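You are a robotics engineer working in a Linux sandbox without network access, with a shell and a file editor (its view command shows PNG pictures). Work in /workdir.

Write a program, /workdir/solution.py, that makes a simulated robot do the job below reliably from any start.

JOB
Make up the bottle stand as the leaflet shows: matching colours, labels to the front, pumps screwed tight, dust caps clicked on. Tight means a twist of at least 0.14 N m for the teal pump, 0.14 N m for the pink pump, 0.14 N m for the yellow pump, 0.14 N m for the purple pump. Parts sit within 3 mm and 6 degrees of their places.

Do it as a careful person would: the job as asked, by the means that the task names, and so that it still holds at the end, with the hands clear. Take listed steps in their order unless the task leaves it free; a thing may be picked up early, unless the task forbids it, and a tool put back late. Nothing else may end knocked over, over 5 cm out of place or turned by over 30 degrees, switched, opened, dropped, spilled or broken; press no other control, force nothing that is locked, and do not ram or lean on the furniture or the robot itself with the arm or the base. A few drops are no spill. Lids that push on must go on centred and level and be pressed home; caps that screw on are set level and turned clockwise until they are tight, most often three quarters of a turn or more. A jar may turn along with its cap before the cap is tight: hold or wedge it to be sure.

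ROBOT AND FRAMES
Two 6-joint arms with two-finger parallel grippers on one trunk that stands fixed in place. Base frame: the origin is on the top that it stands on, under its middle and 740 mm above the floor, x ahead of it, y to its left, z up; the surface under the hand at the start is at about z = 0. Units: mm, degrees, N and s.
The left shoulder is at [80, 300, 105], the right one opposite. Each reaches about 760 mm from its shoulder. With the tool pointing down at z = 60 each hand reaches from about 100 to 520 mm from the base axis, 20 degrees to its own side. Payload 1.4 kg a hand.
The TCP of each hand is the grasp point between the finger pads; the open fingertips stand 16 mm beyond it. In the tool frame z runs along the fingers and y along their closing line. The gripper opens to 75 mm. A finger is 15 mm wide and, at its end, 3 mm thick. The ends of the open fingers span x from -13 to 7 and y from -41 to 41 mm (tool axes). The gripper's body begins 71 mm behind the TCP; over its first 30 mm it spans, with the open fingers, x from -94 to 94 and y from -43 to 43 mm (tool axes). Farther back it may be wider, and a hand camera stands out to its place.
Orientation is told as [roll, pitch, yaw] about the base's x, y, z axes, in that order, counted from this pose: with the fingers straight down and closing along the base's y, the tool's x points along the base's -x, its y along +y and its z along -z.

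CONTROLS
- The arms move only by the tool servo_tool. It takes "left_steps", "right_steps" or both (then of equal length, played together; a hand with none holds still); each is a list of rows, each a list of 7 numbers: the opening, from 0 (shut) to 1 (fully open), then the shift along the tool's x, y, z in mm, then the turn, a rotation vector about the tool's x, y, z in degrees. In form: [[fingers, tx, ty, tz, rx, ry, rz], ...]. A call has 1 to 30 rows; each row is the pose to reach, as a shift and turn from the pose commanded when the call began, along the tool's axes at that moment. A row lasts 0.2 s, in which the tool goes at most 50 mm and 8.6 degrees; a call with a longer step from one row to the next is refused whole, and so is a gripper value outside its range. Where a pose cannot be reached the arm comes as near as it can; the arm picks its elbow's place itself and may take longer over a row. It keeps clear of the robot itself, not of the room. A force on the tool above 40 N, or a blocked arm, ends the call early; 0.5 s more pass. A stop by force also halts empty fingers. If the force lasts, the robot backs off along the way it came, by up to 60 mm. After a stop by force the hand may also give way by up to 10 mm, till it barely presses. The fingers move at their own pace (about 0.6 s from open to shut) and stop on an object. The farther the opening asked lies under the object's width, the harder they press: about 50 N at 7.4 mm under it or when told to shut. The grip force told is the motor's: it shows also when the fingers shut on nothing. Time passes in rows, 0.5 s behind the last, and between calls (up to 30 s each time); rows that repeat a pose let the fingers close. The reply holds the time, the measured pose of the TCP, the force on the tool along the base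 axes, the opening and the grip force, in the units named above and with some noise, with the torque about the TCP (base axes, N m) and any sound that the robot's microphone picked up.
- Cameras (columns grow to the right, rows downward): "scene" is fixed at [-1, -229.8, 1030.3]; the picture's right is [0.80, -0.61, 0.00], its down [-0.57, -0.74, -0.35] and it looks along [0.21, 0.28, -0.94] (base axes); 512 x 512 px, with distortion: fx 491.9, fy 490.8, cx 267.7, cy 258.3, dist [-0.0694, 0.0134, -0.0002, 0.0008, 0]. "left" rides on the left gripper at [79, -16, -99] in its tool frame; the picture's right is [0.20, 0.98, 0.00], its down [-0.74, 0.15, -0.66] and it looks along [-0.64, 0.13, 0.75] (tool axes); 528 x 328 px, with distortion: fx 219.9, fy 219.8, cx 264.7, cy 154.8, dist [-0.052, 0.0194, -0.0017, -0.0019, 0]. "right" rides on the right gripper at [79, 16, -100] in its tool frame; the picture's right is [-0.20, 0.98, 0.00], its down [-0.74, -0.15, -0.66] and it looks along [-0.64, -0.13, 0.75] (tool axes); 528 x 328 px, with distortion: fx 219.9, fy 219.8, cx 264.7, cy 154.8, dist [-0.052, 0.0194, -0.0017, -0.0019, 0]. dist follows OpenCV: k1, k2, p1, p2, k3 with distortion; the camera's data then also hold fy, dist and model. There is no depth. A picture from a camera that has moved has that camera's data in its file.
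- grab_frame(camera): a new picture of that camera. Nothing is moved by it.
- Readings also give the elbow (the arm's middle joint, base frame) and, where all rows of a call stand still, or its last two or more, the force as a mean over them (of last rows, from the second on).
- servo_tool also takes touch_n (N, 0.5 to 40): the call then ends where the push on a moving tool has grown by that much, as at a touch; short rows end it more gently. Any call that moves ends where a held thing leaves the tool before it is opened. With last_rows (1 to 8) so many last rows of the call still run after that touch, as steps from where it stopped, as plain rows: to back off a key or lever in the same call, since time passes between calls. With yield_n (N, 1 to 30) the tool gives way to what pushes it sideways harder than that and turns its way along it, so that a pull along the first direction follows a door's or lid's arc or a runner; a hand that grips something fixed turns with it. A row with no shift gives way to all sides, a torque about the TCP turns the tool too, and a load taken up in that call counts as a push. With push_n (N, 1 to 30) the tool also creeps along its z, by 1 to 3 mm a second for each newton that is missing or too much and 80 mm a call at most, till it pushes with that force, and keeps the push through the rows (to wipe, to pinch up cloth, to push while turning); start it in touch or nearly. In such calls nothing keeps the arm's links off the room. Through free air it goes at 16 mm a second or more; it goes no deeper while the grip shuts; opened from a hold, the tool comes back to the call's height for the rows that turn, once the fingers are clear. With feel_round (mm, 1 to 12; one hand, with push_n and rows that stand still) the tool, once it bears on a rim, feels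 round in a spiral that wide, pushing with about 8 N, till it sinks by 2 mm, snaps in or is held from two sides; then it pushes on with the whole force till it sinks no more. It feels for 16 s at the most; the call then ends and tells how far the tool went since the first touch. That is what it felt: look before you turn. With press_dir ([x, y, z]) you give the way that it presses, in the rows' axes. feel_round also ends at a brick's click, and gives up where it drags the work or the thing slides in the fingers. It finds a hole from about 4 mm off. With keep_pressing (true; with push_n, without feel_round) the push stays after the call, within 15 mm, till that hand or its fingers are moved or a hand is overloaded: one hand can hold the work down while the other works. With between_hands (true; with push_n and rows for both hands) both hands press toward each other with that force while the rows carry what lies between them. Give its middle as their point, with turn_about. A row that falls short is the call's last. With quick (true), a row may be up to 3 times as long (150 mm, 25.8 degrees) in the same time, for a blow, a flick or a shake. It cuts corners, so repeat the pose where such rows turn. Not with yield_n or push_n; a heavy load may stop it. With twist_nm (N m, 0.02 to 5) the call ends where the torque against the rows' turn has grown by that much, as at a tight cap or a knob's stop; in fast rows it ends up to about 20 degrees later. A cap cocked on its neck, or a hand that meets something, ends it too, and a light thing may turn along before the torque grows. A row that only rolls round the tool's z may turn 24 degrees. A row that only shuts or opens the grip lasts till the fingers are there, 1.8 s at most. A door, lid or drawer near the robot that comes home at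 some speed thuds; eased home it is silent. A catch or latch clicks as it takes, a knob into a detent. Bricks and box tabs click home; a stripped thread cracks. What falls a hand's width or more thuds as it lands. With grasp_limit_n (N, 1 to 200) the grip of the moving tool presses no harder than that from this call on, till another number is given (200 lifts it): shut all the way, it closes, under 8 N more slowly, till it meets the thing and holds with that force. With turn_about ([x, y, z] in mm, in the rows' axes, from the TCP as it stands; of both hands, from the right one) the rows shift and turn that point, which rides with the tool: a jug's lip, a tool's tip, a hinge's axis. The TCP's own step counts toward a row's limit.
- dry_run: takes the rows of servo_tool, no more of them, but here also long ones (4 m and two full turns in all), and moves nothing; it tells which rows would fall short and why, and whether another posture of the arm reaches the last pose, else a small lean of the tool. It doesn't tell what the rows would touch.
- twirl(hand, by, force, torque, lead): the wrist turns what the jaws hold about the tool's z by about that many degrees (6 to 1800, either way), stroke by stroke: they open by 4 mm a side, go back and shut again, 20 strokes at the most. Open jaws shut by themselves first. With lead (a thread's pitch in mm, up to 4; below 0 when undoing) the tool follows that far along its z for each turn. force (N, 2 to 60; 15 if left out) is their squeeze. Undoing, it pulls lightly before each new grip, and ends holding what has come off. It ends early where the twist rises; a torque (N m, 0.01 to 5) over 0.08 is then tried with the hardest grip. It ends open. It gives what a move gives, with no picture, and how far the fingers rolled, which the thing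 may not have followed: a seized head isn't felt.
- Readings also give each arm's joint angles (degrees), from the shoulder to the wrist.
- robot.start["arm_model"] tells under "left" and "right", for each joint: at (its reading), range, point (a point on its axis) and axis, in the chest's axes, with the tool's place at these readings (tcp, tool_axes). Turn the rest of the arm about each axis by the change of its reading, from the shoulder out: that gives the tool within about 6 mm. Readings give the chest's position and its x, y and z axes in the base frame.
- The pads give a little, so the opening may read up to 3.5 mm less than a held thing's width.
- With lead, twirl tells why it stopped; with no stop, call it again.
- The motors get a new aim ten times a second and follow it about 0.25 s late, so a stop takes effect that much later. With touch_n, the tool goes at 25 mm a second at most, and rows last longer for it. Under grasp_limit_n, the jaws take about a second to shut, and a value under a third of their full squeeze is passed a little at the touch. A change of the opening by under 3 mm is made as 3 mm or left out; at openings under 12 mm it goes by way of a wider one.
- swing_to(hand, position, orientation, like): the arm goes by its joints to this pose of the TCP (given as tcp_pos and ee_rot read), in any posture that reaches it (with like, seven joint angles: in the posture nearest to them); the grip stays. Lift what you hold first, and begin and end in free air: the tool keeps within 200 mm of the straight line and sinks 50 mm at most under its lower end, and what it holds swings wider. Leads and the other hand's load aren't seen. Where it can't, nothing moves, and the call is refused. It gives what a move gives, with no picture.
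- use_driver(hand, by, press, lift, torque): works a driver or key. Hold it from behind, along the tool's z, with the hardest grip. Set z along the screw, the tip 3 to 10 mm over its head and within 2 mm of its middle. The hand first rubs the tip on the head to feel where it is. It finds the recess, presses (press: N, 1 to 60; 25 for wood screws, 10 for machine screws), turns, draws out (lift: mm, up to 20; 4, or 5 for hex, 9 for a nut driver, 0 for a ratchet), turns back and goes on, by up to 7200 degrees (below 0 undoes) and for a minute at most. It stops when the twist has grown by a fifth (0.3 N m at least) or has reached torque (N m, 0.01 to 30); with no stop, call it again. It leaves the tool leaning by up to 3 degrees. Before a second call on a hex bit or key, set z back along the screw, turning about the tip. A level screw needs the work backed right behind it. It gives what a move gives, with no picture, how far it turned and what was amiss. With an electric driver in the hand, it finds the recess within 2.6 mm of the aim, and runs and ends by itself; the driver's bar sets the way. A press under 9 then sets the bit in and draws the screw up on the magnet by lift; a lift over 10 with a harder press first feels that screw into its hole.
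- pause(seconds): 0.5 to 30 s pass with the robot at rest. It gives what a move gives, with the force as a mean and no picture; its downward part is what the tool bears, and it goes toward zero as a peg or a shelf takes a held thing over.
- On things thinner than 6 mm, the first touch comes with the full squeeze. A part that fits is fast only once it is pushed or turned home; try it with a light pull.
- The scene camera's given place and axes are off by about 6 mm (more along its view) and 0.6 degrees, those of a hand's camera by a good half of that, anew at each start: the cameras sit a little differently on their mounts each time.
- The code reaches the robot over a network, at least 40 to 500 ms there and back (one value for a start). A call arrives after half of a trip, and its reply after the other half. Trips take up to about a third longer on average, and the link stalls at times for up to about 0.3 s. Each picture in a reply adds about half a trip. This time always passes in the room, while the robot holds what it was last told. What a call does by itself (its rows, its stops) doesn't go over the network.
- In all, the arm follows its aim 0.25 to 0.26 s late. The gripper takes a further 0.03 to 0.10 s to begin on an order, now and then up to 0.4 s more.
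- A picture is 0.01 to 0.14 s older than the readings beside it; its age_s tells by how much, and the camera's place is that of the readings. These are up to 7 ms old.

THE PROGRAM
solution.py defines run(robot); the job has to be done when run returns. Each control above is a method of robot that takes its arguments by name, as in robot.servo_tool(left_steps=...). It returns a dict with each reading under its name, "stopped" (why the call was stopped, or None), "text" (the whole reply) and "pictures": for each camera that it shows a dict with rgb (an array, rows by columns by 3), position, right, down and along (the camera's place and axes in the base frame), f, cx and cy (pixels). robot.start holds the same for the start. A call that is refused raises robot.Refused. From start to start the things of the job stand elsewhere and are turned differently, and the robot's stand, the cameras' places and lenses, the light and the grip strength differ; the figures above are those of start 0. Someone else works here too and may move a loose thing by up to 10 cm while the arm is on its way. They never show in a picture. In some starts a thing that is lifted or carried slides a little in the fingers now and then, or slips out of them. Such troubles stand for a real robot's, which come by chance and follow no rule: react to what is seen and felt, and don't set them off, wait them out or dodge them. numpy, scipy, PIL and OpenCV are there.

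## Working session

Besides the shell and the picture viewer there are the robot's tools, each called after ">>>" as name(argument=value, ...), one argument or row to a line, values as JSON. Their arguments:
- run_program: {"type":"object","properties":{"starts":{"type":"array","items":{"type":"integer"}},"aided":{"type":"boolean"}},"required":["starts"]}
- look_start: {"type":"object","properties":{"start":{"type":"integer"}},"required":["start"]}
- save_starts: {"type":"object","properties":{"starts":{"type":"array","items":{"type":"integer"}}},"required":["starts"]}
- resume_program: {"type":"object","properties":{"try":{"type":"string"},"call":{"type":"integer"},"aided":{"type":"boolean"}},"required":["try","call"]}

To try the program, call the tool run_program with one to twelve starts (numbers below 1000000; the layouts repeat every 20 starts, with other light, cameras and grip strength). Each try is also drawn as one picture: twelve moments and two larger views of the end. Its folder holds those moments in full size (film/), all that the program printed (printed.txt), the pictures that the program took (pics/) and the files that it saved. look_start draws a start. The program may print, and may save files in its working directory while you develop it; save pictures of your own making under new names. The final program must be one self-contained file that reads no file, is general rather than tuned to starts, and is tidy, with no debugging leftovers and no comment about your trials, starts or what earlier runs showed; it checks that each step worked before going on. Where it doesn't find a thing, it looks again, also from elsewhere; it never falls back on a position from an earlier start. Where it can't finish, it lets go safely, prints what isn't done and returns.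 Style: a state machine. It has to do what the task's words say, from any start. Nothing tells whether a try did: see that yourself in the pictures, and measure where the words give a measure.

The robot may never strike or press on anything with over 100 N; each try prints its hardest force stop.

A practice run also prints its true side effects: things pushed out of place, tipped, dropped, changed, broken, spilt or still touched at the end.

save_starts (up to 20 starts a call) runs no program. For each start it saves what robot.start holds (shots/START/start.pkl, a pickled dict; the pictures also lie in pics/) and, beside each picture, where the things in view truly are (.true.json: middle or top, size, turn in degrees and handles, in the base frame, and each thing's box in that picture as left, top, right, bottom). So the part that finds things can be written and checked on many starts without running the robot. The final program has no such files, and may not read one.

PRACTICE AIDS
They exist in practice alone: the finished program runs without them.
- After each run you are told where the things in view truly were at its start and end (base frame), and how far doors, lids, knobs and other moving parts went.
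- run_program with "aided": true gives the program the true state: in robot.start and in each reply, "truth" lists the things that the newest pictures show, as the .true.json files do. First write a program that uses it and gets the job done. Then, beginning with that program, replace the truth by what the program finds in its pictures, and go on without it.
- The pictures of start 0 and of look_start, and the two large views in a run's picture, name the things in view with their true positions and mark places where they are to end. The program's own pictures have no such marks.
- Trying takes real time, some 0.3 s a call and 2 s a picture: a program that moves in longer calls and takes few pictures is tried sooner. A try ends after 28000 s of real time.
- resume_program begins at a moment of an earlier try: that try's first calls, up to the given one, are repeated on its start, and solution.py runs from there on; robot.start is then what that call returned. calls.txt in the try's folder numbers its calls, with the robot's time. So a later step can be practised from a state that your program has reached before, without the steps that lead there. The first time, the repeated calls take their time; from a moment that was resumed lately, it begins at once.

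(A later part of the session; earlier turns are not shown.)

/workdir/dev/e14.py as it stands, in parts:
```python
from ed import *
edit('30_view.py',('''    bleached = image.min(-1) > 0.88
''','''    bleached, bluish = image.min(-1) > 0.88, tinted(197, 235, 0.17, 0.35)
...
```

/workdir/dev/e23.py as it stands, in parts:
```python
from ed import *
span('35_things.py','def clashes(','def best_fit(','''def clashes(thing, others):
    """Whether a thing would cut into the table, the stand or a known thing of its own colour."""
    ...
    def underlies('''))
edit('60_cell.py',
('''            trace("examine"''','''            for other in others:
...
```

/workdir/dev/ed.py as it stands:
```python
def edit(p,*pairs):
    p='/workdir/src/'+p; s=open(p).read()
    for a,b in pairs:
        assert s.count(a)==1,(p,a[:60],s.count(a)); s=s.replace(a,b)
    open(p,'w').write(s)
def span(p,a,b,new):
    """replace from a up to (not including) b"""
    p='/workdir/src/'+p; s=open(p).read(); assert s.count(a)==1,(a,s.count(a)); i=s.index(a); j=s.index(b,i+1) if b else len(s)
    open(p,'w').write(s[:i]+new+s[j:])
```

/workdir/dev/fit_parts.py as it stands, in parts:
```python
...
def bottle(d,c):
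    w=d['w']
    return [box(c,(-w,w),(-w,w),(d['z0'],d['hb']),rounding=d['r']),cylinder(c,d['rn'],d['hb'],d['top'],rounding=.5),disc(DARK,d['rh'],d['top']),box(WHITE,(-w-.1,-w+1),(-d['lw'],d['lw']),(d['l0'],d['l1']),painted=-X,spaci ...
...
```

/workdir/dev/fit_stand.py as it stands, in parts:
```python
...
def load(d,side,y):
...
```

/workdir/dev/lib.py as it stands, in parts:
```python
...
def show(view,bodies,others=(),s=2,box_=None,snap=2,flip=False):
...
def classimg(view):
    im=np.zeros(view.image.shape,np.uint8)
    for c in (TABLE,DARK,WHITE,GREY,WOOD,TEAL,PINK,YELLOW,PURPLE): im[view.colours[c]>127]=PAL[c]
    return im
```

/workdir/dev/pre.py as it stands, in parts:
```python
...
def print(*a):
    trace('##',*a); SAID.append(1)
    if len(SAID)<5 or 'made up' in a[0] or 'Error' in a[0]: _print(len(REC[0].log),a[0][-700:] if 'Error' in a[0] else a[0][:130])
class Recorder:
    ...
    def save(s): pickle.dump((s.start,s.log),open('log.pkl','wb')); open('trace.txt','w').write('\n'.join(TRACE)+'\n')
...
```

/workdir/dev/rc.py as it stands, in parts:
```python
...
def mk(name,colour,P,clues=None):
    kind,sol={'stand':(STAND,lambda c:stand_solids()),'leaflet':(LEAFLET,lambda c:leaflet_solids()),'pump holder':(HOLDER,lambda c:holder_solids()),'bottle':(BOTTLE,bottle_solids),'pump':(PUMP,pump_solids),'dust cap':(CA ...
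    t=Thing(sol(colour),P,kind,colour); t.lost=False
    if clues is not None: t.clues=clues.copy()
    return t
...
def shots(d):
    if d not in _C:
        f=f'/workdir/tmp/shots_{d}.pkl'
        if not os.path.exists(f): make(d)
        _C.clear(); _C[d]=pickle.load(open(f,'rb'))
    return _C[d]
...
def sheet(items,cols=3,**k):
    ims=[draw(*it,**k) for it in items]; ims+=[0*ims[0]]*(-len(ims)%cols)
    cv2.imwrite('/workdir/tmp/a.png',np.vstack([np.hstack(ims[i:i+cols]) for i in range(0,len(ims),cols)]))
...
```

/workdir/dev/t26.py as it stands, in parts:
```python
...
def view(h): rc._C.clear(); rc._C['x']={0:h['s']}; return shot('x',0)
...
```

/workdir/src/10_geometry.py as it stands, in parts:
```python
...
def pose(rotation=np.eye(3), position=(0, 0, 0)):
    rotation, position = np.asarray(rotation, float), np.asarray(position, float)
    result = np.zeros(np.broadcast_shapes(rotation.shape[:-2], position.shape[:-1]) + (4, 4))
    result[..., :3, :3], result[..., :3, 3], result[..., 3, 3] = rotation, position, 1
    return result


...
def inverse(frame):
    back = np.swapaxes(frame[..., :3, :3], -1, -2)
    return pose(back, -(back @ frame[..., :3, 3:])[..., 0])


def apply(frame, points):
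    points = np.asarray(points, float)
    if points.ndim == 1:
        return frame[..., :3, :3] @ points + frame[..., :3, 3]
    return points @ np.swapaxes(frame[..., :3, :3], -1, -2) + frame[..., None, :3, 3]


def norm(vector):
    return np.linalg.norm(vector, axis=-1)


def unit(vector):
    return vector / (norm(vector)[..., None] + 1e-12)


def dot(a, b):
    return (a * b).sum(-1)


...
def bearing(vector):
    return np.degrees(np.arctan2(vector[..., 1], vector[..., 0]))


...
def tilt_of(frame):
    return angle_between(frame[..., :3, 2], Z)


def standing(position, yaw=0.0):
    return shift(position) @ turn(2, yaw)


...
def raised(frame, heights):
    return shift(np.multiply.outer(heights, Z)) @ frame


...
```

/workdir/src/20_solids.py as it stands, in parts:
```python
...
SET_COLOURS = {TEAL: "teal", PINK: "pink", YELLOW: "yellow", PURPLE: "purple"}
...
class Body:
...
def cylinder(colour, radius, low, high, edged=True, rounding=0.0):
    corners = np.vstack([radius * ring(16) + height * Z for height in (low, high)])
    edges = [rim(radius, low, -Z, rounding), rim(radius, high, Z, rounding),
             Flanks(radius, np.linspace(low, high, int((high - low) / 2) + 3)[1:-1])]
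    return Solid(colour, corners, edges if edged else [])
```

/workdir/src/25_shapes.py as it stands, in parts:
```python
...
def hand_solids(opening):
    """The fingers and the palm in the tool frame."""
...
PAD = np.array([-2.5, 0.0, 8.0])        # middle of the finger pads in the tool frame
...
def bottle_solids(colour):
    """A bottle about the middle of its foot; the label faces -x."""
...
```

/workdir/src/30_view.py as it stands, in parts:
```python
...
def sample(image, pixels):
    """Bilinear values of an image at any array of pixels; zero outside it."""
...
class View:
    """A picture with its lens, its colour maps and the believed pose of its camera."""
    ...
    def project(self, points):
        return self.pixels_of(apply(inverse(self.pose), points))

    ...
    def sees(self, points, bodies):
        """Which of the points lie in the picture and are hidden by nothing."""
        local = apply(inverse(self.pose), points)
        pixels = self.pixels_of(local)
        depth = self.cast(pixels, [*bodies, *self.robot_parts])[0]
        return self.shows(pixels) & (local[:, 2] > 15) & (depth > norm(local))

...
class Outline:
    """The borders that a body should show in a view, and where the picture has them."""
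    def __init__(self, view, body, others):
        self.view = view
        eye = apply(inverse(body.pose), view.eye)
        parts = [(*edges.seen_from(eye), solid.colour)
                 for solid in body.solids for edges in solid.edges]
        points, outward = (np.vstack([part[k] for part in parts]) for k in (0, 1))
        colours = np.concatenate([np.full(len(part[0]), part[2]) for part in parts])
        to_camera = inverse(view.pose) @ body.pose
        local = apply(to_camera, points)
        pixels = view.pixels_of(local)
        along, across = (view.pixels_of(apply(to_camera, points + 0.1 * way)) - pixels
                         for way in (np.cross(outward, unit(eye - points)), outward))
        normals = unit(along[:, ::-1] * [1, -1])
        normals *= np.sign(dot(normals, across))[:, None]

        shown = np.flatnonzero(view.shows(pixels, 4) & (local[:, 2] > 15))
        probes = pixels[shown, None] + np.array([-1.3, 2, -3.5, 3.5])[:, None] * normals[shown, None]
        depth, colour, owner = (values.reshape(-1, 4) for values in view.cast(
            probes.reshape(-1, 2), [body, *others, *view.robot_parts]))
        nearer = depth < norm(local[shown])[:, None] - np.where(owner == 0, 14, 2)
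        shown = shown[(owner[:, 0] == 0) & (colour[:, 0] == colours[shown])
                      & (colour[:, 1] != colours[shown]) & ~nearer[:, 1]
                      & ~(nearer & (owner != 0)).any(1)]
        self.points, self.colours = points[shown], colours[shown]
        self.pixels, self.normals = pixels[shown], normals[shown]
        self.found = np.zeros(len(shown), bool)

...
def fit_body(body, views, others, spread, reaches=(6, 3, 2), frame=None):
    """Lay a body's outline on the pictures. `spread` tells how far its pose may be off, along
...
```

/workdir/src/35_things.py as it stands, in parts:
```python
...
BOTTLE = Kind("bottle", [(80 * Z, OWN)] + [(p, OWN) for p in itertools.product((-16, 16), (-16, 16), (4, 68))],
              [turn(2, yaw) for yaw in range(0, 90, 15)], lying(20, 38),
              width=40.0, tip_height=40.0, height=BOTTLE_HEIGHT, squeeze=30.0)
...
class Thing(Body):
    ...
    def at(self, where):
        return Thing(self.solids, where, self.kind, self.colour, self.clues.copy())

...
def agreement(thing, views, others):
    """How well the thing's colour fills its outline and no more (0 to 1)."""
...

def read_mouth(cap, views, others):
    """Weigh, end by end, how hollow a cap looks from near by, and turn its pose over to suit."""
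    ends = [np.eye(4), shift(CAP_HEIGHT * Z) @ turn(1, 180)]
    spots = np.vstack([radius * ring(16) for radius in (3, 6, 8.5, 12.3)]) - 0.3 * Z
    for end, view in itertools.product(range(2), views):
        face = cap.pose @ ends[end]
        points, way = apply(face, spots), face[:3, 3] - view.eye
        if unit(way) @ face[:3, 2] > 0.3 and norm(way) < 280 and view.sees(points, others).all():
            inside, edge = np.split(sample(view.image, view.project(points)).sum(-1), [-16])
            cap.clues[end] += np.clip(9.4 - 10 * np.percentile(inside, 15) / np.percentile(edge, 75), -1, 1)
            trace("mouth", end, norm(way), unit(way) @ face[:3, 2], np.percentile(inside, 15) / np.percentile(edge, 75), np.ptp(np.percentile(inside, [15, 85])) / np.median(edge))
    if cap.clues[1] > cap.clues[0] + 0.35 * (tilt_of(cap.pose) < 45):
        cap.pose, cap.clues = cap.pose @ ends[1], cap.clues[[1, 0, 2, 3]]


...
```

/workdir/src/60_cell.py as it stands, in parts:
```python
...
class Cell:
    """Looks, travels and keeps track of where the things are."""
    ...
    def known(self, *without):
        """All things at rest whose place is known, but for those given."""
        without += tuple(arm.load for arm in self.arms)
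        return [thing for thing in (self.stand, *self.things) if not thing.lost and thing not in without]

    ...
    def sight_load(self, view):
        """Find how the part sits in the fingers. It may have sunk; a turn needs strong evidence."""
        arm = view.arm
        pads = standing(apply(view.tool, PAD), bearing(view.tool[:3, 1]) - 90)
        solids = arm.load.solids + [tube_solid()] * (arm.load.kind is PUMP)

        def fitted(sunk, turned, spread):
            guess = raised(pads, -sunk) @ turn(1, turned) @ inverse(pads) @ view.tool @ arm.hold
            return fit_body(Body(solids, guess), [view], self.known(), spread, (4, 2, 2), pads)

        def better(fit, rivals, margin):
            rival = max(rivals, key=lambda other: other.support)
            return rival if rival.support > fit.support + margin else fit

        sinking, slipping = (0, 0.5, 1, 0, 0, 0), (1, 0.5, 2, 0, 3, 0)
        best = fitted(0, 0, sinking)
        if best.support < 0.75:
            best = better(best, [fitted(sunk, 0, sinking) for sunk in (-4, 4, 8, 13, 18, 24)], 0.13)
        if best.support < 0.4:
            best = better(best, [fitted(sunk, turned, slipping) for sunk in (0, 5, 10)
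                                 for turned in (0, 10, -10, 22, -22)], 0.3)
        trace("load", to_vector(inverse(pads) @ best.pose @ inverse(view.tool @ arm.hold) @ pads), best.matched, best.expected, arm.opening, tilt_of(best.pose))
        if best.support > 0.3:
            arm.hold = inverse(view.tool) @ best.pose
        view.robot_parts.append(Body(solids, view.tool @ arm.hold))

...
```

View /workdir/tmp/a.png

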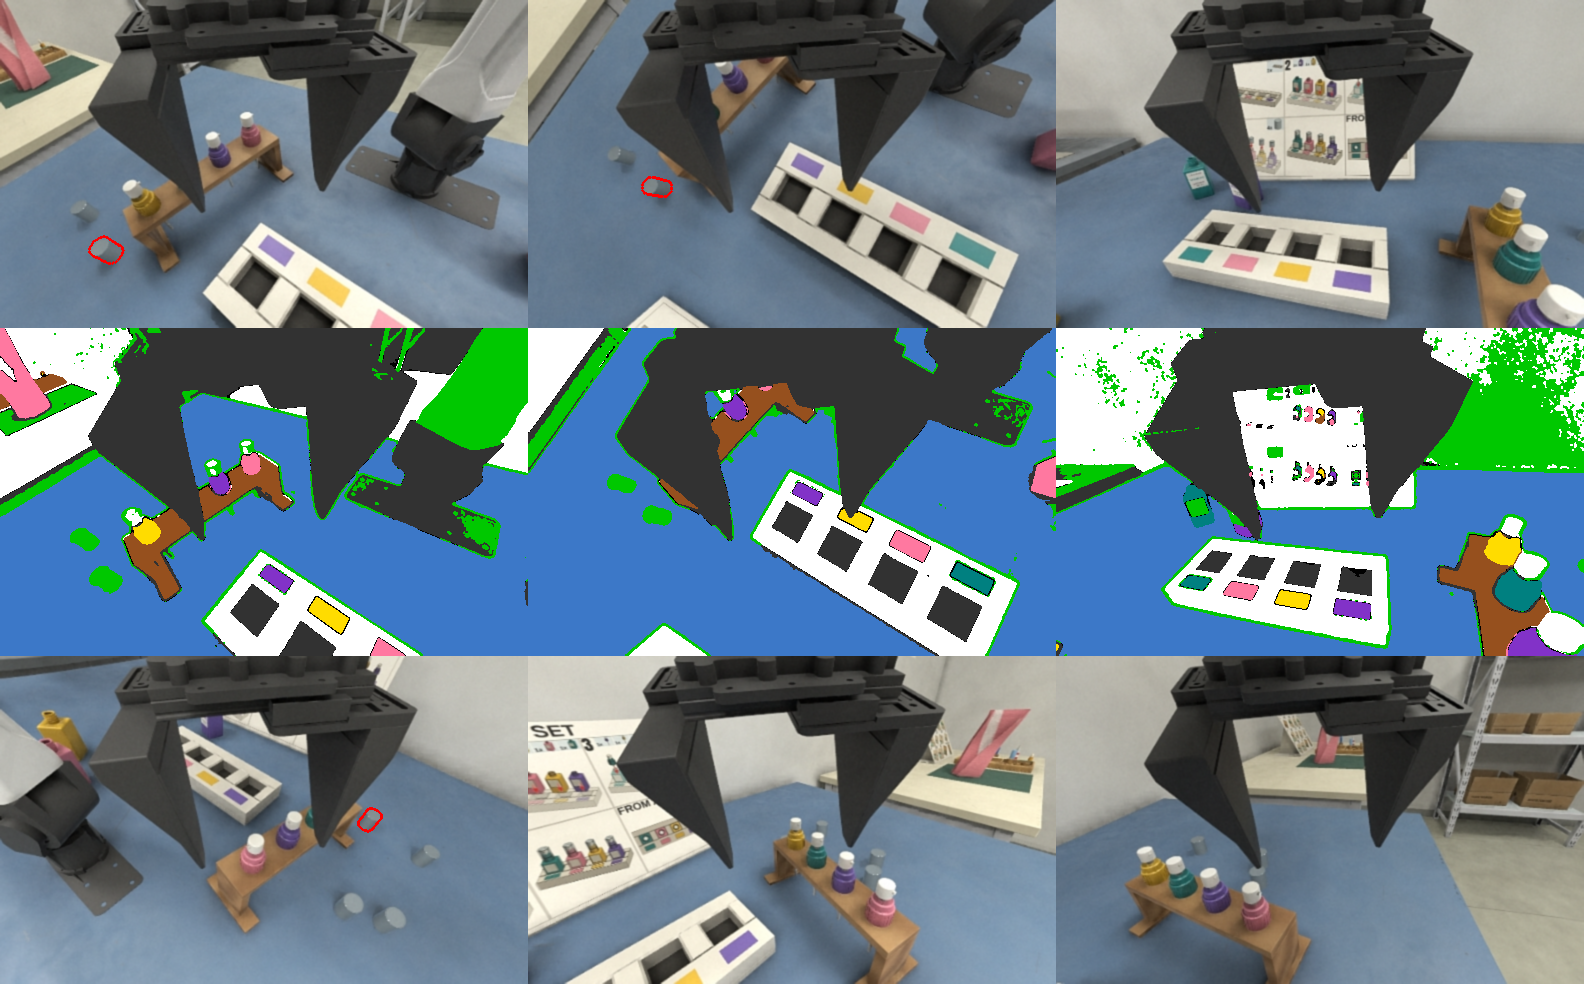

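```bash
cd /workdir; grep -B2 -h 'stand has been moved' runs/025_start7[24]/trace.txt | cut -c1-130 | head -24; echo; cat runs/02[235]_*/trace.txt | grep ' stand \[' | sed 's/[][]/ /g' | awk '{d=sqrt($3*$3+$4*$4+$5*$5); s=$9/($10+4); if (s>0.65 && $9>50) {b=int($9/100); n[b]++; if(d>m[b])m[b]=d}} END{for(b in n) print b*100,n[b],m[b]}' | sort -n; echo; grep -B7 -h 'does not go all the way down' runs/025_start7[2467]/trace.txt | grep -v ' stand \[' | cut -c1-130 | head -70
```

```text
1060 stand [ 0. 0. -0. -0. -0. 0.] 0 0
1063 stand [-9.15 13. -8. 0.86 -0.4 -0.02] 89 114
1063 ## locate: the stand has been moved
--
1070 stand [ 0. 0. -0. -0. 0. -0.] 0 0
1073 stand [ 0.03 12.63 -9.91 0.12 -0.44 -0.07] 88 114
1073 ## locate: the stand has been moved
--
1080 stand [ 0. 0. -0. 0. 0. -0.] 0 0
1083 stand [ -0.97 15.09 -12.14 -0.77 0.01 0.14] 112 139
1083 ## locate: the stand has been moved
--
1124 down -0.45 [ 0.3 -0.4 0.1]
1131 stand [-1.21 3.65 2.31 -0.01 0.13 -0.13] 41 280
1131 ## press: the stand has been moved
--
201 ## carry: the left arm was stopped (DROP purple bottle)
206 stand [ -5.71 -13.56 -6.95 -0.38 0.32 0.17] 104 106
206 ## locate: the stand has been moved
--
247 stand [ -5.37 -4.49 -13.05 0.34 -0.48 -0.29] 44 92
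249 stand [ 5.75 13.5 0.05 -0.05 -0.07 -0.08] 157 157
249 ## locate: the stand has been moved

0 411 17.7967
100 927 19.3915
200 594 4.04695
300 130 2.76353
400 2 0.631506

328 carry 2.94 2.94
331 load [ 0. -0.13 0.3 -0. -0. 0. ] 39 69 39.40 0.69
333 load [ 0. -0.04 -0.14 0. -0. -0. ] 44 71 39.40 0.12
336 catch 23 0.00 0.00 0.00 0.00 0.65 17.88 [0.1 2.6 6. ]
337 ## lower: the teal bottle does not go all the way down
--
340 carry 2.94 2.94
342 load [ 0. -0.03 -0.07 -0. -0. -0. ] 40 69 39.40 0.23
344 load [ 0. 0.04 -0.19 -0. -0. -0. ] 39 69 39.40 0.17
347 catch 23 0.00 0.00 0.00 0.53 0.74 18.45 [-0.2 1.6 3.9]
348 ## lower: the teal bottle does not go all the way down
--
292 carry 4.00 4.00
295 load [ 0. 0.06 -0.79 -0. -0. -0. ] 63 110 39.40 1.22
297 load [ 0. 0. -0.02 -0. -0. -0. ] 61 110 39.40 0.86
300 catch 23 0.00 0.00 0.00 0.32 -0.63 17.22 [-0.7 0.7 2.7]
301 ## lower: the purple bottle does not go all the way down
--
218 carry 2.08 2.08
221 load [-0. -0.1 0.01 -0. 0. -0. ] 66 109 39.40 0.75
223 load [-0. 0.02 -0.04 -0. 0. -0. ] 67 109 39.40 0.16
229 catch 23 0.00 0.00 0.00 1.10 0.03 15.26 [ 1.2 -1.1 0.7]
231 ## lower: the purple bottle does not go all the way down
--
234 carry 2.13 2.13
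236 load [-0. 0.02 0.04 -0. 0. -0. ] 67 109 39.40 0.20
238 load [-0. 0.01 0.01 -0. 0. -0. ] 67 109 39.40 0.29
240 catch 23 0.00 0.00 0.00 1.15 -0.03 16.15 [-0.2 0.4 1.4]
242 ## lower: the purple bottle does not go all the way down
--
300 carry 4.00 4.00
303 load [ 0. 0.01 0.73 -0. -0. -0. ] 71 118 39.30 0.40
305 load [ 0. 0.03 0.01 -0. -0. 0. ] 69 118 39.30 0.30
311 catch 23 0.00 0.00 0.00 0.70 -0.49 18.01 [-0.7 -2.6 1.9]
312 ## lower: the pink bottle does not go all the way down
--
337 carry 4.02 4.02
340 load [ 0. 0.04 0.06 -0. -0. -0. ] 68 118 39.30 0.30
342 load [ 0. 0.03 -0.03 -0. -0. -0. ] 70 118 39.30 0.29
348 catch 23 0.00 0.00 0.00 0.91 -0.86 19.00 [-0.7 -0.3 1.3]
349 ## lower: the pink bottle does not go all the way down
```

```bash
cd /workdir/dev; cat lg.py; python lg.py 025_start76 224 232 left; python lg.py 025_start76 224 232 right; python lg.py 025_start77 309 313 left;  python lg.py 025_start77 309 313 right; sed -n '/^19[0-9] /,/^30[0-9] /p' ../runs/025_start76/trace.txt | grep -v ' stand \[' | cut -c1-140
```

```text
# lg.py RUN from to side: readings
from lib import *
start,log=pickle.load(open(f'/workdir/runs/{sys.argv[1]}/log.pkl','rb')); s=sys.argv[4]
for i,(n,k,r) in enumerate(log,1):
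    if int(sys.argv[2])<=i<=int(sys.argv[3]) and n=='servo_tool' and s+'_steps' in k:
        f=lambda x:' '.join('%.0f'%v for v in np.ravel(r[s+'_'+x]))
        print(i,len(k[s+'_steps']),'p',f('tcp_pos'),'r',f('ee_rot'),'F',f('ft_force'),'o',f('opening'),'q',f('joint angles'),r['stopped'] or '')
224 11 p 315 -196 100 r 2 -33 -2 F -0 -0 -0 o 39 q 26 -18 0 129 39 103 24 
225 11 p 314 -197 99 r 2 -33 -2 F -0 1 -0 o 39 q 26 -18 0 129 40 103 24 
226 11 p 314 -197 100 r 2 -33 -2 F 0 -0 0 o 39 q 26 -18 0 129 40 103 24 
227 11 p 314 -197 100 r 2 -33 -2 F 0 -1 1 o 39 q 26 -18 0 128 40 103 24 
228 11 p 315 -196 100 r 2 -33 -2 F 1 -0 -0 o 39 q 26 -18 0 129 39 103 24 
229 5 p 316 -197 88 r 2 -33 -2 F 1 -1 1 o 39 q 26 -18 0 131 36 103 24 
230 2 p 316 -197 81 r 2 -33 -2 F 0 -0 0 o 39 q 26 -18 0 133 34 103 24 
231 3 p 317 -196 78 r 2 -33 -2 F -3 0 8 o 39 q 26 -18 0 133 33 103 24 
232 4 p 317 -196 78 r 2 -33 -2 F -1 -0 8 o 39 q 26 -18 0 133 33 103 24 
309 11 p 304 -73 98 r -1 -53 -1 F 0 -1 -1 o 39 q 69 20 0 95 37 137 56 
310 11 p 303 -73 97 r -1 -53 -1 F 2 -4 -0 o 39 q 70 20 0 96 37 137 56 
311 5 p 304 -72 89 r -2 -53 0 F -1 -3 2 o 39 q 69 20 0 98 34 137 56 
312 2 p 304 -72 88 r -2 -53 0 F 0 -3 1 o 39 q 70 21 0 98 34 137 56 
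313 4 p 304 -72 87 r -2 -53 -0 F -1 -1 0 o 39 q 70 21 0 98 34 137 56 
191 load [ 0. -0.04 0.05 0. -0. 0. ] 51 104 39.40 0.67
195 catch 23 0.00 0.00 0.00 1.08 -1.17 16.75 [-1.6 0. -0.2]
197 down -1.70 [ 0.6 -0.1 1.8]
201 seat yellow bottle 0.91 [ 0.19 0.22 0.22 -0.03 0.24 0.15] [ 0. -0.59 0. 0. ]
204 seat yellow bottle 0.70 [-0.01 0.12 0. -0.06 0.08 0.22] [1.18 0. 0. 0. ]
209 plan purple bottle right 30.00 2.52 0
211 confirm purple bottle 0.87 [ 1.12 -1.15 -1.65 0. -0. 1.27] [ 3.93 -0.47 0. -1.58]
218 load [-0. -0.27 -0.47 -0. 0. -0. ] 67 109 40.10 0.03
218 carry 2.08 2.08
221 load [-0. -0.1 0.01 -0. 0. -0. ] 66 109 39.40 0.75
223 load [-0. 0.02 -0.04 -0. 0. -0. ] 67 109 39.40 0.16
229 catch 23 0.00 0.00 0.00 1.10 0.03 15.26 [ 1.2 -1.1 0.7]
231 ## lower: the purple bottle does not go all the way down
234 load [-0. -0.08 0.25 -0. 0. -0. ] 64 109 39.40 0.49
234 carry 2.13 2.13
236 load [-0. 0.02 0.04 -0. 0. -0. ] 67 109 39.40 0.20
238 load [-0. 0.01 0.01 -0. 0. -0. ] 67 109 39.40 0.29
240 catch 23 0.00 0.00 0.00 1.15 -0.03 16.15 [-0.2 0.4 1.4]
242 ## lower: the purple bottle does not go all the way down
245 load [-0. -0.06 -0.04 -0. 0. -0. ] 64 109 39.40 0.66
245 carry 1.00 1.00
247 load [-0. 0.14 0.04 0. 0. -0. ] 67 109 39.40 0.14
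249 down 5.82 [1.2 1.2 3.9]
257 plan teal bottle left 135.00 26.66 128
261 confirm teal bottle 0.66 [-0.32 1.02 0.53 -0. 0.46 0.01] [ 1.11 -2.1 -0.39 0. ]
266 load [-0. -0.25 -1.57 0. 0. 0. ] 61 66 39.40 91.97
266 carry 2.18 2.18
268 load [ 0. -0.06 1.4 -0. 0. 0. ] 25 30 39.40 90.75
270 down -0.81 [ 0. -0.1 0.1]
277 plan teal bottle left 90.00 15.98 136
281 confirm teal bottle 0.91 [-1.48 1.99 -1.43 -0. -0.06 -0. ] [ 1.11 -2.94 -0.39 0. ]
287 load [ 0. 0.32 0.87 0. 0. -0. ] 56 58 39.40 90.33
287 carry 0.49 0.49
289 load [ 0. -0.29 0.14 0. 0. 0. ] 56 58 39.40 89.85
291 down -0.74 [1.5 0. 1.8]
298 plan teal bottle left 52.50 10.45 179
```

```bash
cd /workdir/dev; cat > t45.py <<'E'
from rc import *
sheet([('025_start76',218),('025_start76',223),('025_start76',191),('025_start77',305)],cols=2,s=1.5,snap=0)
E
time python t45.py
```

```text
call 429: servo_tool instead of grab_frame
call 375: servo_tool instead of grab_frame
real	2m48.668s
user	2m52.842s
sys	0m1.412s
```

View /workdir/tmp/a.png

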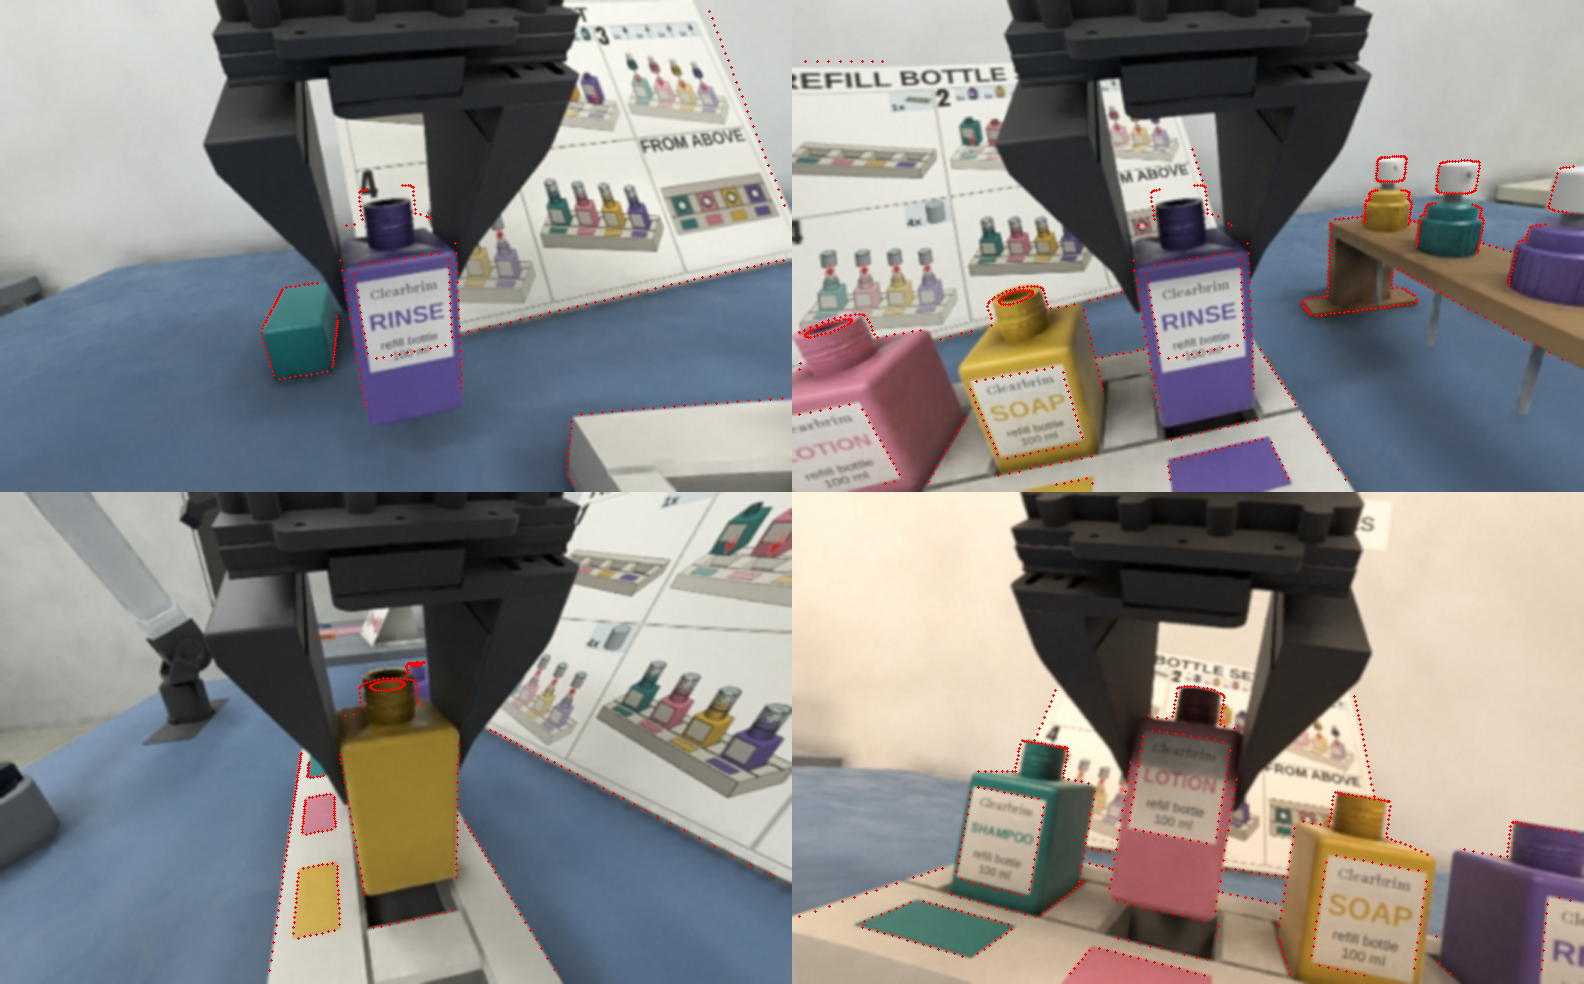

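```bash
cd /workdir; ls -la tmp/shots_* | awk '{print $5,$9}'; grep -l sight_load dev/t*.py; df -h . | tail -1; cat dev/all.sh; for f in $(grep -l 'sight_load' dev/t*.py | tail -1); do cat $f; done
```

```text
95657137 tmp/shots_021_start40.pkl
69871543 tmp/shots_021_start41.pkl
80409155 tmp/shots_021_start46.pkl
117765677 tmp/shots_021_start48.pkl
89362951 tmp/shots_021_start50.pkl
60414090 tmp/shots_021_start54.pkl
65689167 tmp/shots_022_start42.pkl
57258996 tmp/shots_022_start43.pkl
59900206 tmp/shots_022_start44.pkl
57265536 tmp/shots_022_start45.pkl
56218737 tmp/shots_022_start47.pkl
59891518 tmp/shots_022_start51.pkl
57262455 tmp/shots_022_start52.pkl
55166102 tmp/shots_022_start53.pkl
47262463 tmp/shots_023_start55.pkl
59895778 tmp/shots_023_start56.pkl
172937503 tmp/shots_023_start57.pkl
77233079 tmp/shots_023_start58.pkl
127175043 tmp/shots_023_start59.pkl
46700171 tmp/shots_025_start76.pkl
34647869 tmp/shots_025_start77.pkl
/dev/vda        252G   12G   70G  15% /
#!/bin/bash
export OMP_NUM_THREADS=1; cd /workdir; L=($(ls tmp/sv*.pkl | sed 's/[^0-9]//g' | sort -n)); h=$((${#L[@]}/2)); (python $1 ${L[@]:0:h} > tmp/o1 2>&1 &  python $1 ${L[@]:h} > tmp/o2 2>&1; wait); cat tmp/o1 tmp/o2
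```

```bash
cd /workdir/dev; cat > t46.py <<'E'
# dataset of looks with a load, with its true height
from rc import *
out=[]
for f in sorted(glob.glob('/workdir/tmp/shots_*.pkl')):
    d=f.split('shots_')[1][:-4]; seen={}
    for i,s in shots(d).items():
        if not s['load'] or not s['truth']: continue
        n,c,P=s['load']
        if tilt_of(P)>10: continue
        word,dz={1:('dust cap',-16.6),4:(SET_COLOURS.get(c,'')+' refill',-43),5:(SET_COLOURS.get(c,'')+' pump',7.5)}[n]
        T=[t for t in s['truth'] if word in t['name']]
        if not T: continue
        t=min(T,key=lambda t:norm(np.array(t['centre'])[:2]-P[:2,3]))
        if norm(np.array(t['centre'])[:2]-P[:2,3])>30 or t['tilt']>8 or abs(t['centre'][2]+dz-P[2,3])>25: continue
        key=(n,c,tuple((P[:2,3]/60).round()))
        if key in seen: continue
        seen[key]=1; out.append((d,i,s,t['centre'][2]+dz,t['tilt']))
pickle.dump(out,open('/workdir/tmp/loads.pkl','wb'))
for n in (4,5,1):
    e=np.array([s['load'][2][2,3]-z for d,i,s,z,_ in out if s['load'][0]==n]); print(n,len(e),np.percentile(e,[0,2,10,50,90,98,100]))
E
time python t46.py
```

```text
4 162 [-22.28  -4.96  -2.53  -0.7    1.37   2.14   5.27]
5 128 [-3.81 -2.28 -1.15  0.02  1.32  2.38  2.87]
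1 109 [-3.01 -2.31 -1.47 -0.2   1.24  2.41  3.09]
real	0m2.658s
user	0m1.236s
sys	0m1.308s
```

```bash
cd /workdir/dev; cat > t47.py <<'E'
# how well sight_load finds the height of the load
from rc import *
import types
D=pickle.load(open('/workdir/tmp/loads.pkl','rb'))
want=[int(a) for a in sys.argv[1:]]
for n0 in want:
    res=[];ids=[]
    for d,i,s,z,tl in [x for x in D if x[2]['load'][0]==n0][::1 if n0==4 else 2]:
        n,c,P=s['load']; v=View(s['pic']); v.pose=s['pose']; v.tool=s['tool']; things=[mk(*t) for t in s['things']]; row=[]
        for off in (0,-3,3,6,10,16):
            v.robot_parts=[Body(hand_solids(round(s['opening'])),s['tool'])]
            v.arm=types.SimpleNamespace(load=mk({1:'dust cap',4:'bottle',5:'pump'}[n],c,P),hold=inverse(s['tool'])@raised(P,z-P[2,3]+off),opening=s['opening'])
            Cell.sight_load(types.SimpleNamespace(known=lambda:things),v); row.append((s['tool']@v.arm.hold)[2,3]-z)
        res.append(row); ids.append((d[1:3]+'/'+d[-2:],i))
    res=np.array(res); dev=res-np.median(res,1,keepdims=True)
    print(n0,len(res),'bad vs truth',(abs(res)>3.5).sum(0),'inconsistent',(abs(dev)>1.5).sum(0))
    if os.environ.get('V'):
        for k in np.flatnonzero((abs(res)>3.5).any(1))[:int(os.environ['V'])]: print(ids[k],res[k].round())
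E
export OMP_NUM_THREADS=1; time (python t47.py 4 & python t47.py 5 1; wait)
```

```text
5 64 bad vs truth [0 1 1 1 1 1] inconsistent [0 1 0 0 0 0]
1 55 bad vs truth [0 0 0 1 2 0] inconsistent [0 0 1 0 1 1]
4 162 bad vs truth [ 1 12 15 31 35 40] inconsistent [27 35 27 28 37 38]
real	1m20.636s
user	2m5.611s
sys	0m1.218s
```

```bash
cd /workdir/dev; cp -r ../src ../tmp/src_e23; cat > e24.py <<'E'
from ed import *
edit('30_view.py',("""        probes = pixels[shown, None] + np.array([-1.3, 2, -3.5, 3.5])[:, None] * normals[shown, None]
""","""        beyond = max(2, 1 + 1.5 * view.focal[0] / norm(eye - body.solids[0].centre))      # a rounded edge
        probes = pixels[shown, None] + np.array([-1.3, beyond, -3.5, 3.5])[:, None] * normals[shown, None]
"""))
E
python e24.py; export OMP_NUM_THREADS=1; time (V=30 python t47.py 4 & python t47.py 5 1; wait)
```

```text
5 64 bad vs truth [0 1 1 1 1 1] inconsistent [0 0 0 0 0 0]
1 55 bad vs truth [0 0 0 1 2 0] inconsistent [0 0 1 0 1 1]
4 162 bad vs truth [ 2  9 14 15 18 19] inconsistent [15 22 22 15 19 19]
('21/46', 216) [-1. -4.  4. -1. 11. -1.]
('21/48', 154) [-9. -9.  2. -9. -9. -9.]
('21/48', 197) [ 0. -3.  4.  0.  0. -1.]
('22/43', 184) [-0. -3. -0. -0. -0. 16.]
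('22/43', 210) [-0. -3. -0. -0. 11. 17.]
('22/43', 212) [-0. -1. -0. -1. 11. -1.]
('22/44', 159) [ 2. -4.  2.  2.  2.  2.]
('22/44', 226) [-1. -3. -2. -2. 10. -2.]
('22/45', 213) [-1. -4. -1. -1. -1. -1.]
('22/47', 152) [3. 3. 4. 4. 3. 4.]
('22/51', 196) [-1. -1.  2.  6. 10. 16.]
('22/51', 226) [-1. -1.  3.  7. -1. 17.]
('22/51', 229) [-1. -2.  4.  6. -2. -2.]
('22/51', 231) [-0. -0. -0.  6. -0. -0.]
('22/52', 213) [ -1.  -2. -14.  -1. -14.  16.]
('23/55', 225) [-0. -0. -0. -0.  9. -0.]
('23/55', 255) [ 0. -4. -2.  0.  0. -2.]
('23/56', 155) [  0.   0.   0.   0. -14.   0.]
('23/56', 181) [-0. -3.  3. -8. -8. -8.]
('23/56', 317) [-0. -1.  4.  5. -1. 17.]
('23/56', 351) [ 0. -3.  2.  2.  2. 16.]
('23/57', 151) [  0.   0.   3.   0. -15.   0.]
('23/57', 181) [-1. -1.  2.  6. 10. 16.]
('23/57', 208) [-1. -1. -6. -1. -1. -7.]
('23/57', 264) [ 0. -0.  2.  6.  8.  2.]
('23/58', 158) [-12.  -3.   4. -12.  -3.  -3.]
('23/58', 213) [  0. -22. -22.   6.  10.  16.]
('23/59', 216) [ 0. -4.  0.  0.  0.  0.]
('23/59', 384) [ 0. -1.  0.  0.  0. 16.]
('23/59', 432) [ 0. -2.  4.  7. 10. 16.]
real	1m13.769s
user	1m54.879s
sys	0m1.256s
```

```bash
cd /workdir/dev; cat > t48.py <<'E'
from rc import *
D=pickle.load(open('/workdir/tmp/loads.pkl','rb')); ims=[]
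for a in sys.argv[1:]:
    r,k=a.split(':'); d,i,s,z,tl=[x for x in D if x[0].endswith(r) and x[1]==int(k)][0]
    n,c,P=s['load']; v=View(s['pic']); v.pose=s['pose']; things=[mk(*t) for t in s['things']]; v.robot_parts=[Body(hand_solids(round(s['opening'])),s['tool'])]
    b=mk('bottle',c,raised(P,z-P[2,3])); im=show(v,[b],things,s=2,box_=[195,20,335,230],flip=True,snap=2)
    cl=cv2.resize(classimg(v)[20:230,195:335],None,fx=2,fy=2)[::-1,::-1]; ims.append(np.vstack([im,cl])); print(a,tl)
cv2.imwrite('/workdir/tmp/a.png',np.hstack(ims))
E
python t48.py 48:154 51:196 56:181 57:181 58:158 58:213
```

```text
48:154 1
51:196 0
56:181 0
57:181 0
58:158 1
58:213 2
```

View /workdir/tmp/a.png

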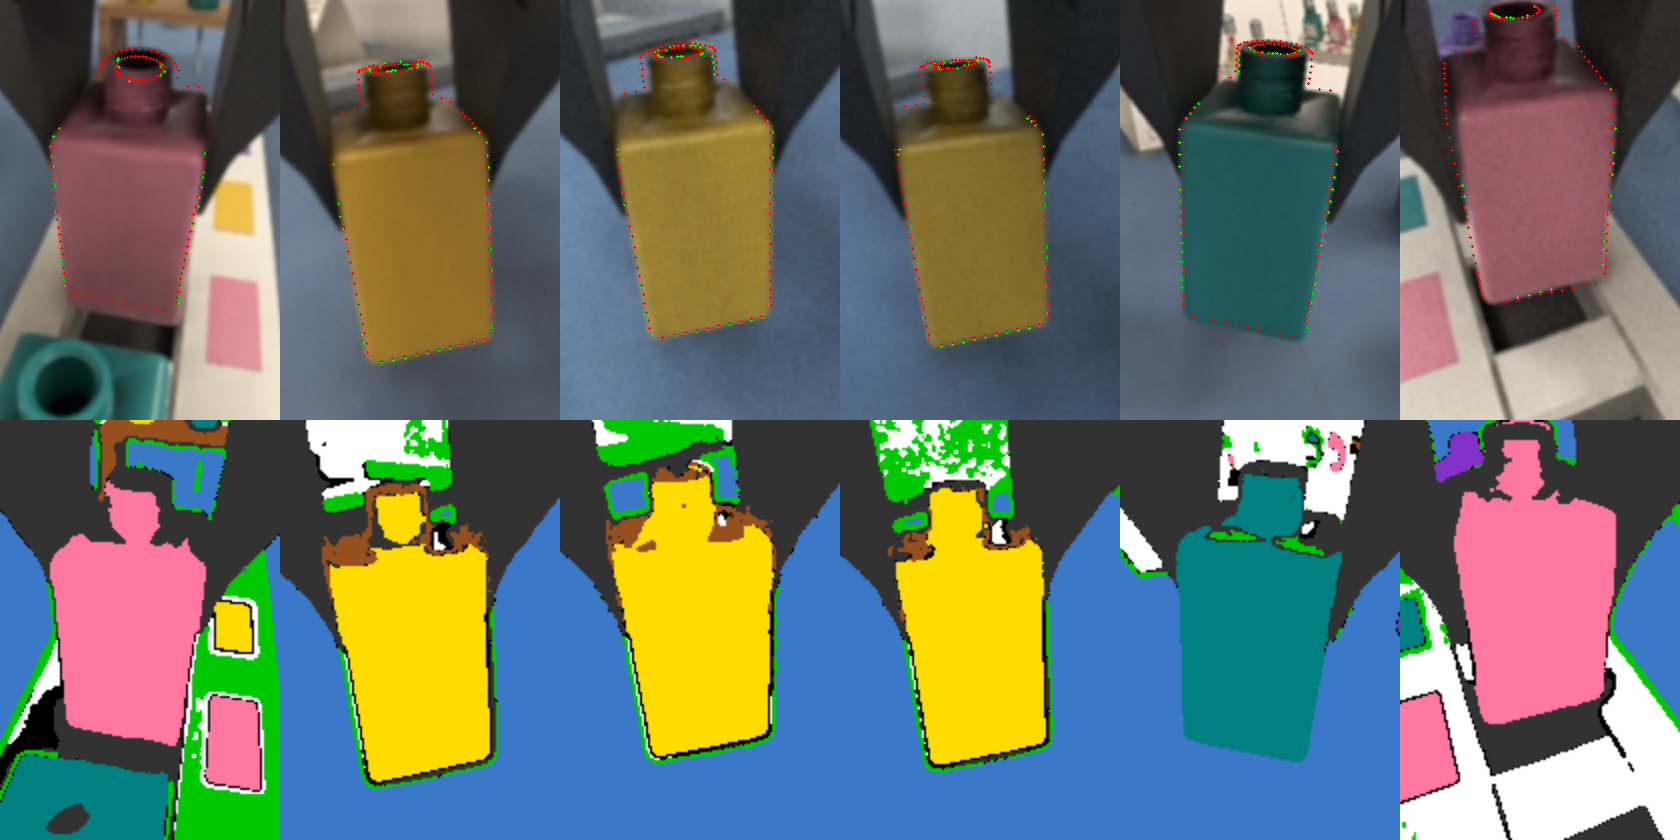

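```bash
cd /workdir/dev; cat > t49.py <<'E'
from rc import *
D=[x for x in pickle.load(open('/workdir/tmp/loads.pkl','rb')) if x[2]['load'][0]==4]
if sys.argv[1]=='neck':
    R=[]
    for d,i,s,z,tl in D[::2]:
        n,c,P=s['load']; v=View(s['pic']); v.pose=s['pose']; things=[mk(*t) for t in s['things']]; v.robot_parts=[Body(hand_solids(round(s['opening'])),s['tool'])]
        row=[]
        for r in (8.2,8.6,9,9.4,9.8,10.2,10.6):
            so=bottle_solids(c); so[1]=cylinder(c,r,70.7,86,rounding=.5)
            row.append(fit_body(Body(so,raised(P,z-P[2,3])),[v],things,(.5,.5,1,0,0,0),(3,2)).matched)
        row2=[]
        near=[t for t in things if t.kind is BOTTLE and norm(t.middle-v.eye)<220]; v.robot_parts.append(Body(so,P))
        for r in (8.2,8.6,9,9.4,9.8,10.2,10.6):
            m=0
            for t in near:
                so=bottle_solids(t.colour); so[1]=cylinder(t.colour,r,70.7,86,rounding=.5); m+=fit_body(Body(so,t.pose),[v],[o for o in things if o is not t],(.5,.5,1,0,0,0),(3,2)).matched
            row2.append(m)
        R.append(row+row2)
    print(np.mean(R,0).reshape(2,-1))
else:
    out=[]
    for d,i,s,z,tl in D:
        n,c,P=s['load']; v=View(s['pic']); v.pose=s['pose']; things=[mk(*t) for t in s['things']]; v.robot_parts=[Body(hand_solids(round(s['opening'])),s['tool'])]
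        pads=standing(apply(s['tool'],PAD),bearing(s['tool'][:3,1])-90); row=[]
        for off in range(-24,19,3):
            b=mk('bottle',c,raised(P,z-P[2,3]+off)); f=fit_body(b,[v],things,(0,.5,1,0,0,0),(4,2,2),pads)
            row.append((f.pose[2,3]-z,f.support,f.matched,f.information[2,2],agreement(b.at(f.pose),[v],things)))
        out.append(row)
    np.save('/workdir/tmp/sink.npy',out)
E
export OMP_NUM_THREADS=1; time (python t49.py neck & python t49.py scan; wait); python - <<'E'
import numpy as np
A=np.load('/workdir/tmp/sink.npy'); e,su,m,inf,ag=np.moveaxis(A,-1,0)
for name,sc in dict(support=su,matched=m,info=inf,agree=ag,su_ag=su*ag,su_ag2=su*ag**2,su_ag3=su*ag**3,su_ag5=su*ag**5,inf_ag=np.sqrt(inf)*ag**3).items():
    x=e[np.arange(len(e)),sc.argmax(1)]; print(name,(abs(x)>3.5).sum(),np.sort(x[abs(x)>3.5]).round())
E
```

```text
[[90.25 92.11 95.07 96.88 98.4  98.35 97.21]
 [33.17 33.51 33.93 34.54 35.01 34.9  34.46]]
support 8 [-22. -13. -12.  -9.  -9.  -6.  -6.   7.]
matched 9 [-22. -21. -20. -13.  -9.  -9.  -6.  -6.   7.]
info 14 [-25. -22. -21. -21. -21. -21. -19.  -4.   4.   7.   8.   8.   9.   9.]
agree 42 [-24. -24. -23. -21. -17. -12. -12. -12. -12. -11.  -9.  -9.  -9.  -9.
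  -9.  -9.  -9.  -9.  -8.  -8.  -7.  -7.  -7.  -6.  -6.  -6.  -6.  -6.
  -6.  -6.  -5.  -5.  -5.  -5.  -5.  -5.  -5.  -4.  -4.  -4.  -4.   4.]
su_ag 8 [-22. -13. -12.  -9.  -9.  -6.  -6.   7.]
su_ag2 7 [-22. -15. -13.  -9.  -6.  -6.   7.]
su_ag3 8 [-22. -15. -13.  -9.  -8.  -6.  -6.   7.]
su_ag5 8 [-15. -13.  -9.  -8.  -6.  -6.  -5.   7.]
inf_ag 6 [-17.  -9.  -6.  -4.   4.   7.]
real	0m46.842s
user	1m3.217s
sys	0m1.307s
```

```bash
cd /workdir/dev; cat > e25.py <<'E'
from ed import *
edit('35_things.py',("""def read_mouth(""",'''def sag_of(bottle, view, others):
    """How much farther down than it should the colour of a held bottle reaches in a view."""
    outline, sags = Outline(view, Body(bottle.solids[:1], bottle.pose), []), np.arange(-20, 31)
    border = apply(bottle.pose, outline.points)
    foot = border[dot(unit(view.project(border - Z) - outline.pixels), outline.normals) > 0.8]
    points = (foot - sags[:, None, None] * Z).reshape(-1, 3)
    votes = (sample(view.colours[bottle.colour], view.project(points)) / 255 - 0.5) * view.sees(points, others)
    return sags[np.argmax(votes.reshape(len(sags), len(foot)).sum(1).cumsum() - 0.5 * abs(sags))]


def read_mouth('''))
edit('60_cell.py',("""        best = fitted(0, 0, sinking)
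        if best.support < 0.75:
            best = better(best, [fitted(sunk, 0, sinking) for sunk in (-4, 4, 8, 13, 18, 24)], 0.13)
""","""        if arm.load.kind is BOTTLE:
            best = fitted(sag_of(arm.load.at(view.tool @ arm.hold), view, self.known()), 0, sinking)
        else:
            best = fitted(0, 0, sinking)
            if best.support < 0.75:
                best = better(best, [fitted(sunk, 0, sinking) for sunk in (-4, 4, 8, 13, 18, 24)], 0.13)
"""))
E
python e25.py; export OMP_NUM_THREADS=1; time V=30 python t47.py 4
```

```text
4 162 bad vs truth [ 7  8  8 10 10 15] inconsistent [ 5 10  2  3  3 13]
('21/48', 154) [-9. -9. -9. -9. -9. -9.]
('21/50', 182) [ 1.  1.  1.  1.  1. 16.]
('21/50', 184) [ 1.  1.  1.  1.  1. 10.]
('21/54', 176) [2. 2. 2. 5. 5. 5.]
('21/54', 179) [-1. -1. -1. -1. -1.  9.]
('22/42', 129) [4. 4. 4. 4. 4. 4.]
('22/42', 214) [-1. -1. -1. -1. -1.  7.]
('22/47', 152) [10. 10. 10. 10. 10.  3.]
('22/47', 182) [4. 4. 4. 4. 4. 4.]
('22/51', 128) [-5. -5. -5. -5. -5. -5.]
('22/51', 130) [-5. -5. -5. -5. -5. -5.]
('22/52', 150) [0. 0. 4. 4. 4. 4.]
('22/53', 174) [2. 6. 2. 2. 2. 6.]
('22/53', 177) [-2. -1. -1. -2. -1. 16.]
('23/57', 264) [ 0. -0.  2.  6.  8.  1.]
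('23/57', 315) [-1. -1. -1. -1. -1. 16.]
('23/59', 432) [12. 12. 12. 12. 12. 16.]
real	0m36.652s
user	0m36.136s
sys	0m0.812s
```

```bash
cd /workdir/dev; python t48.py 50:182 47:152 51:128 57:264 59:432 42:129
```

```text
50:182 0
47:152 1
51:128 0
57:264 1
59:432 4
42:129 2
```

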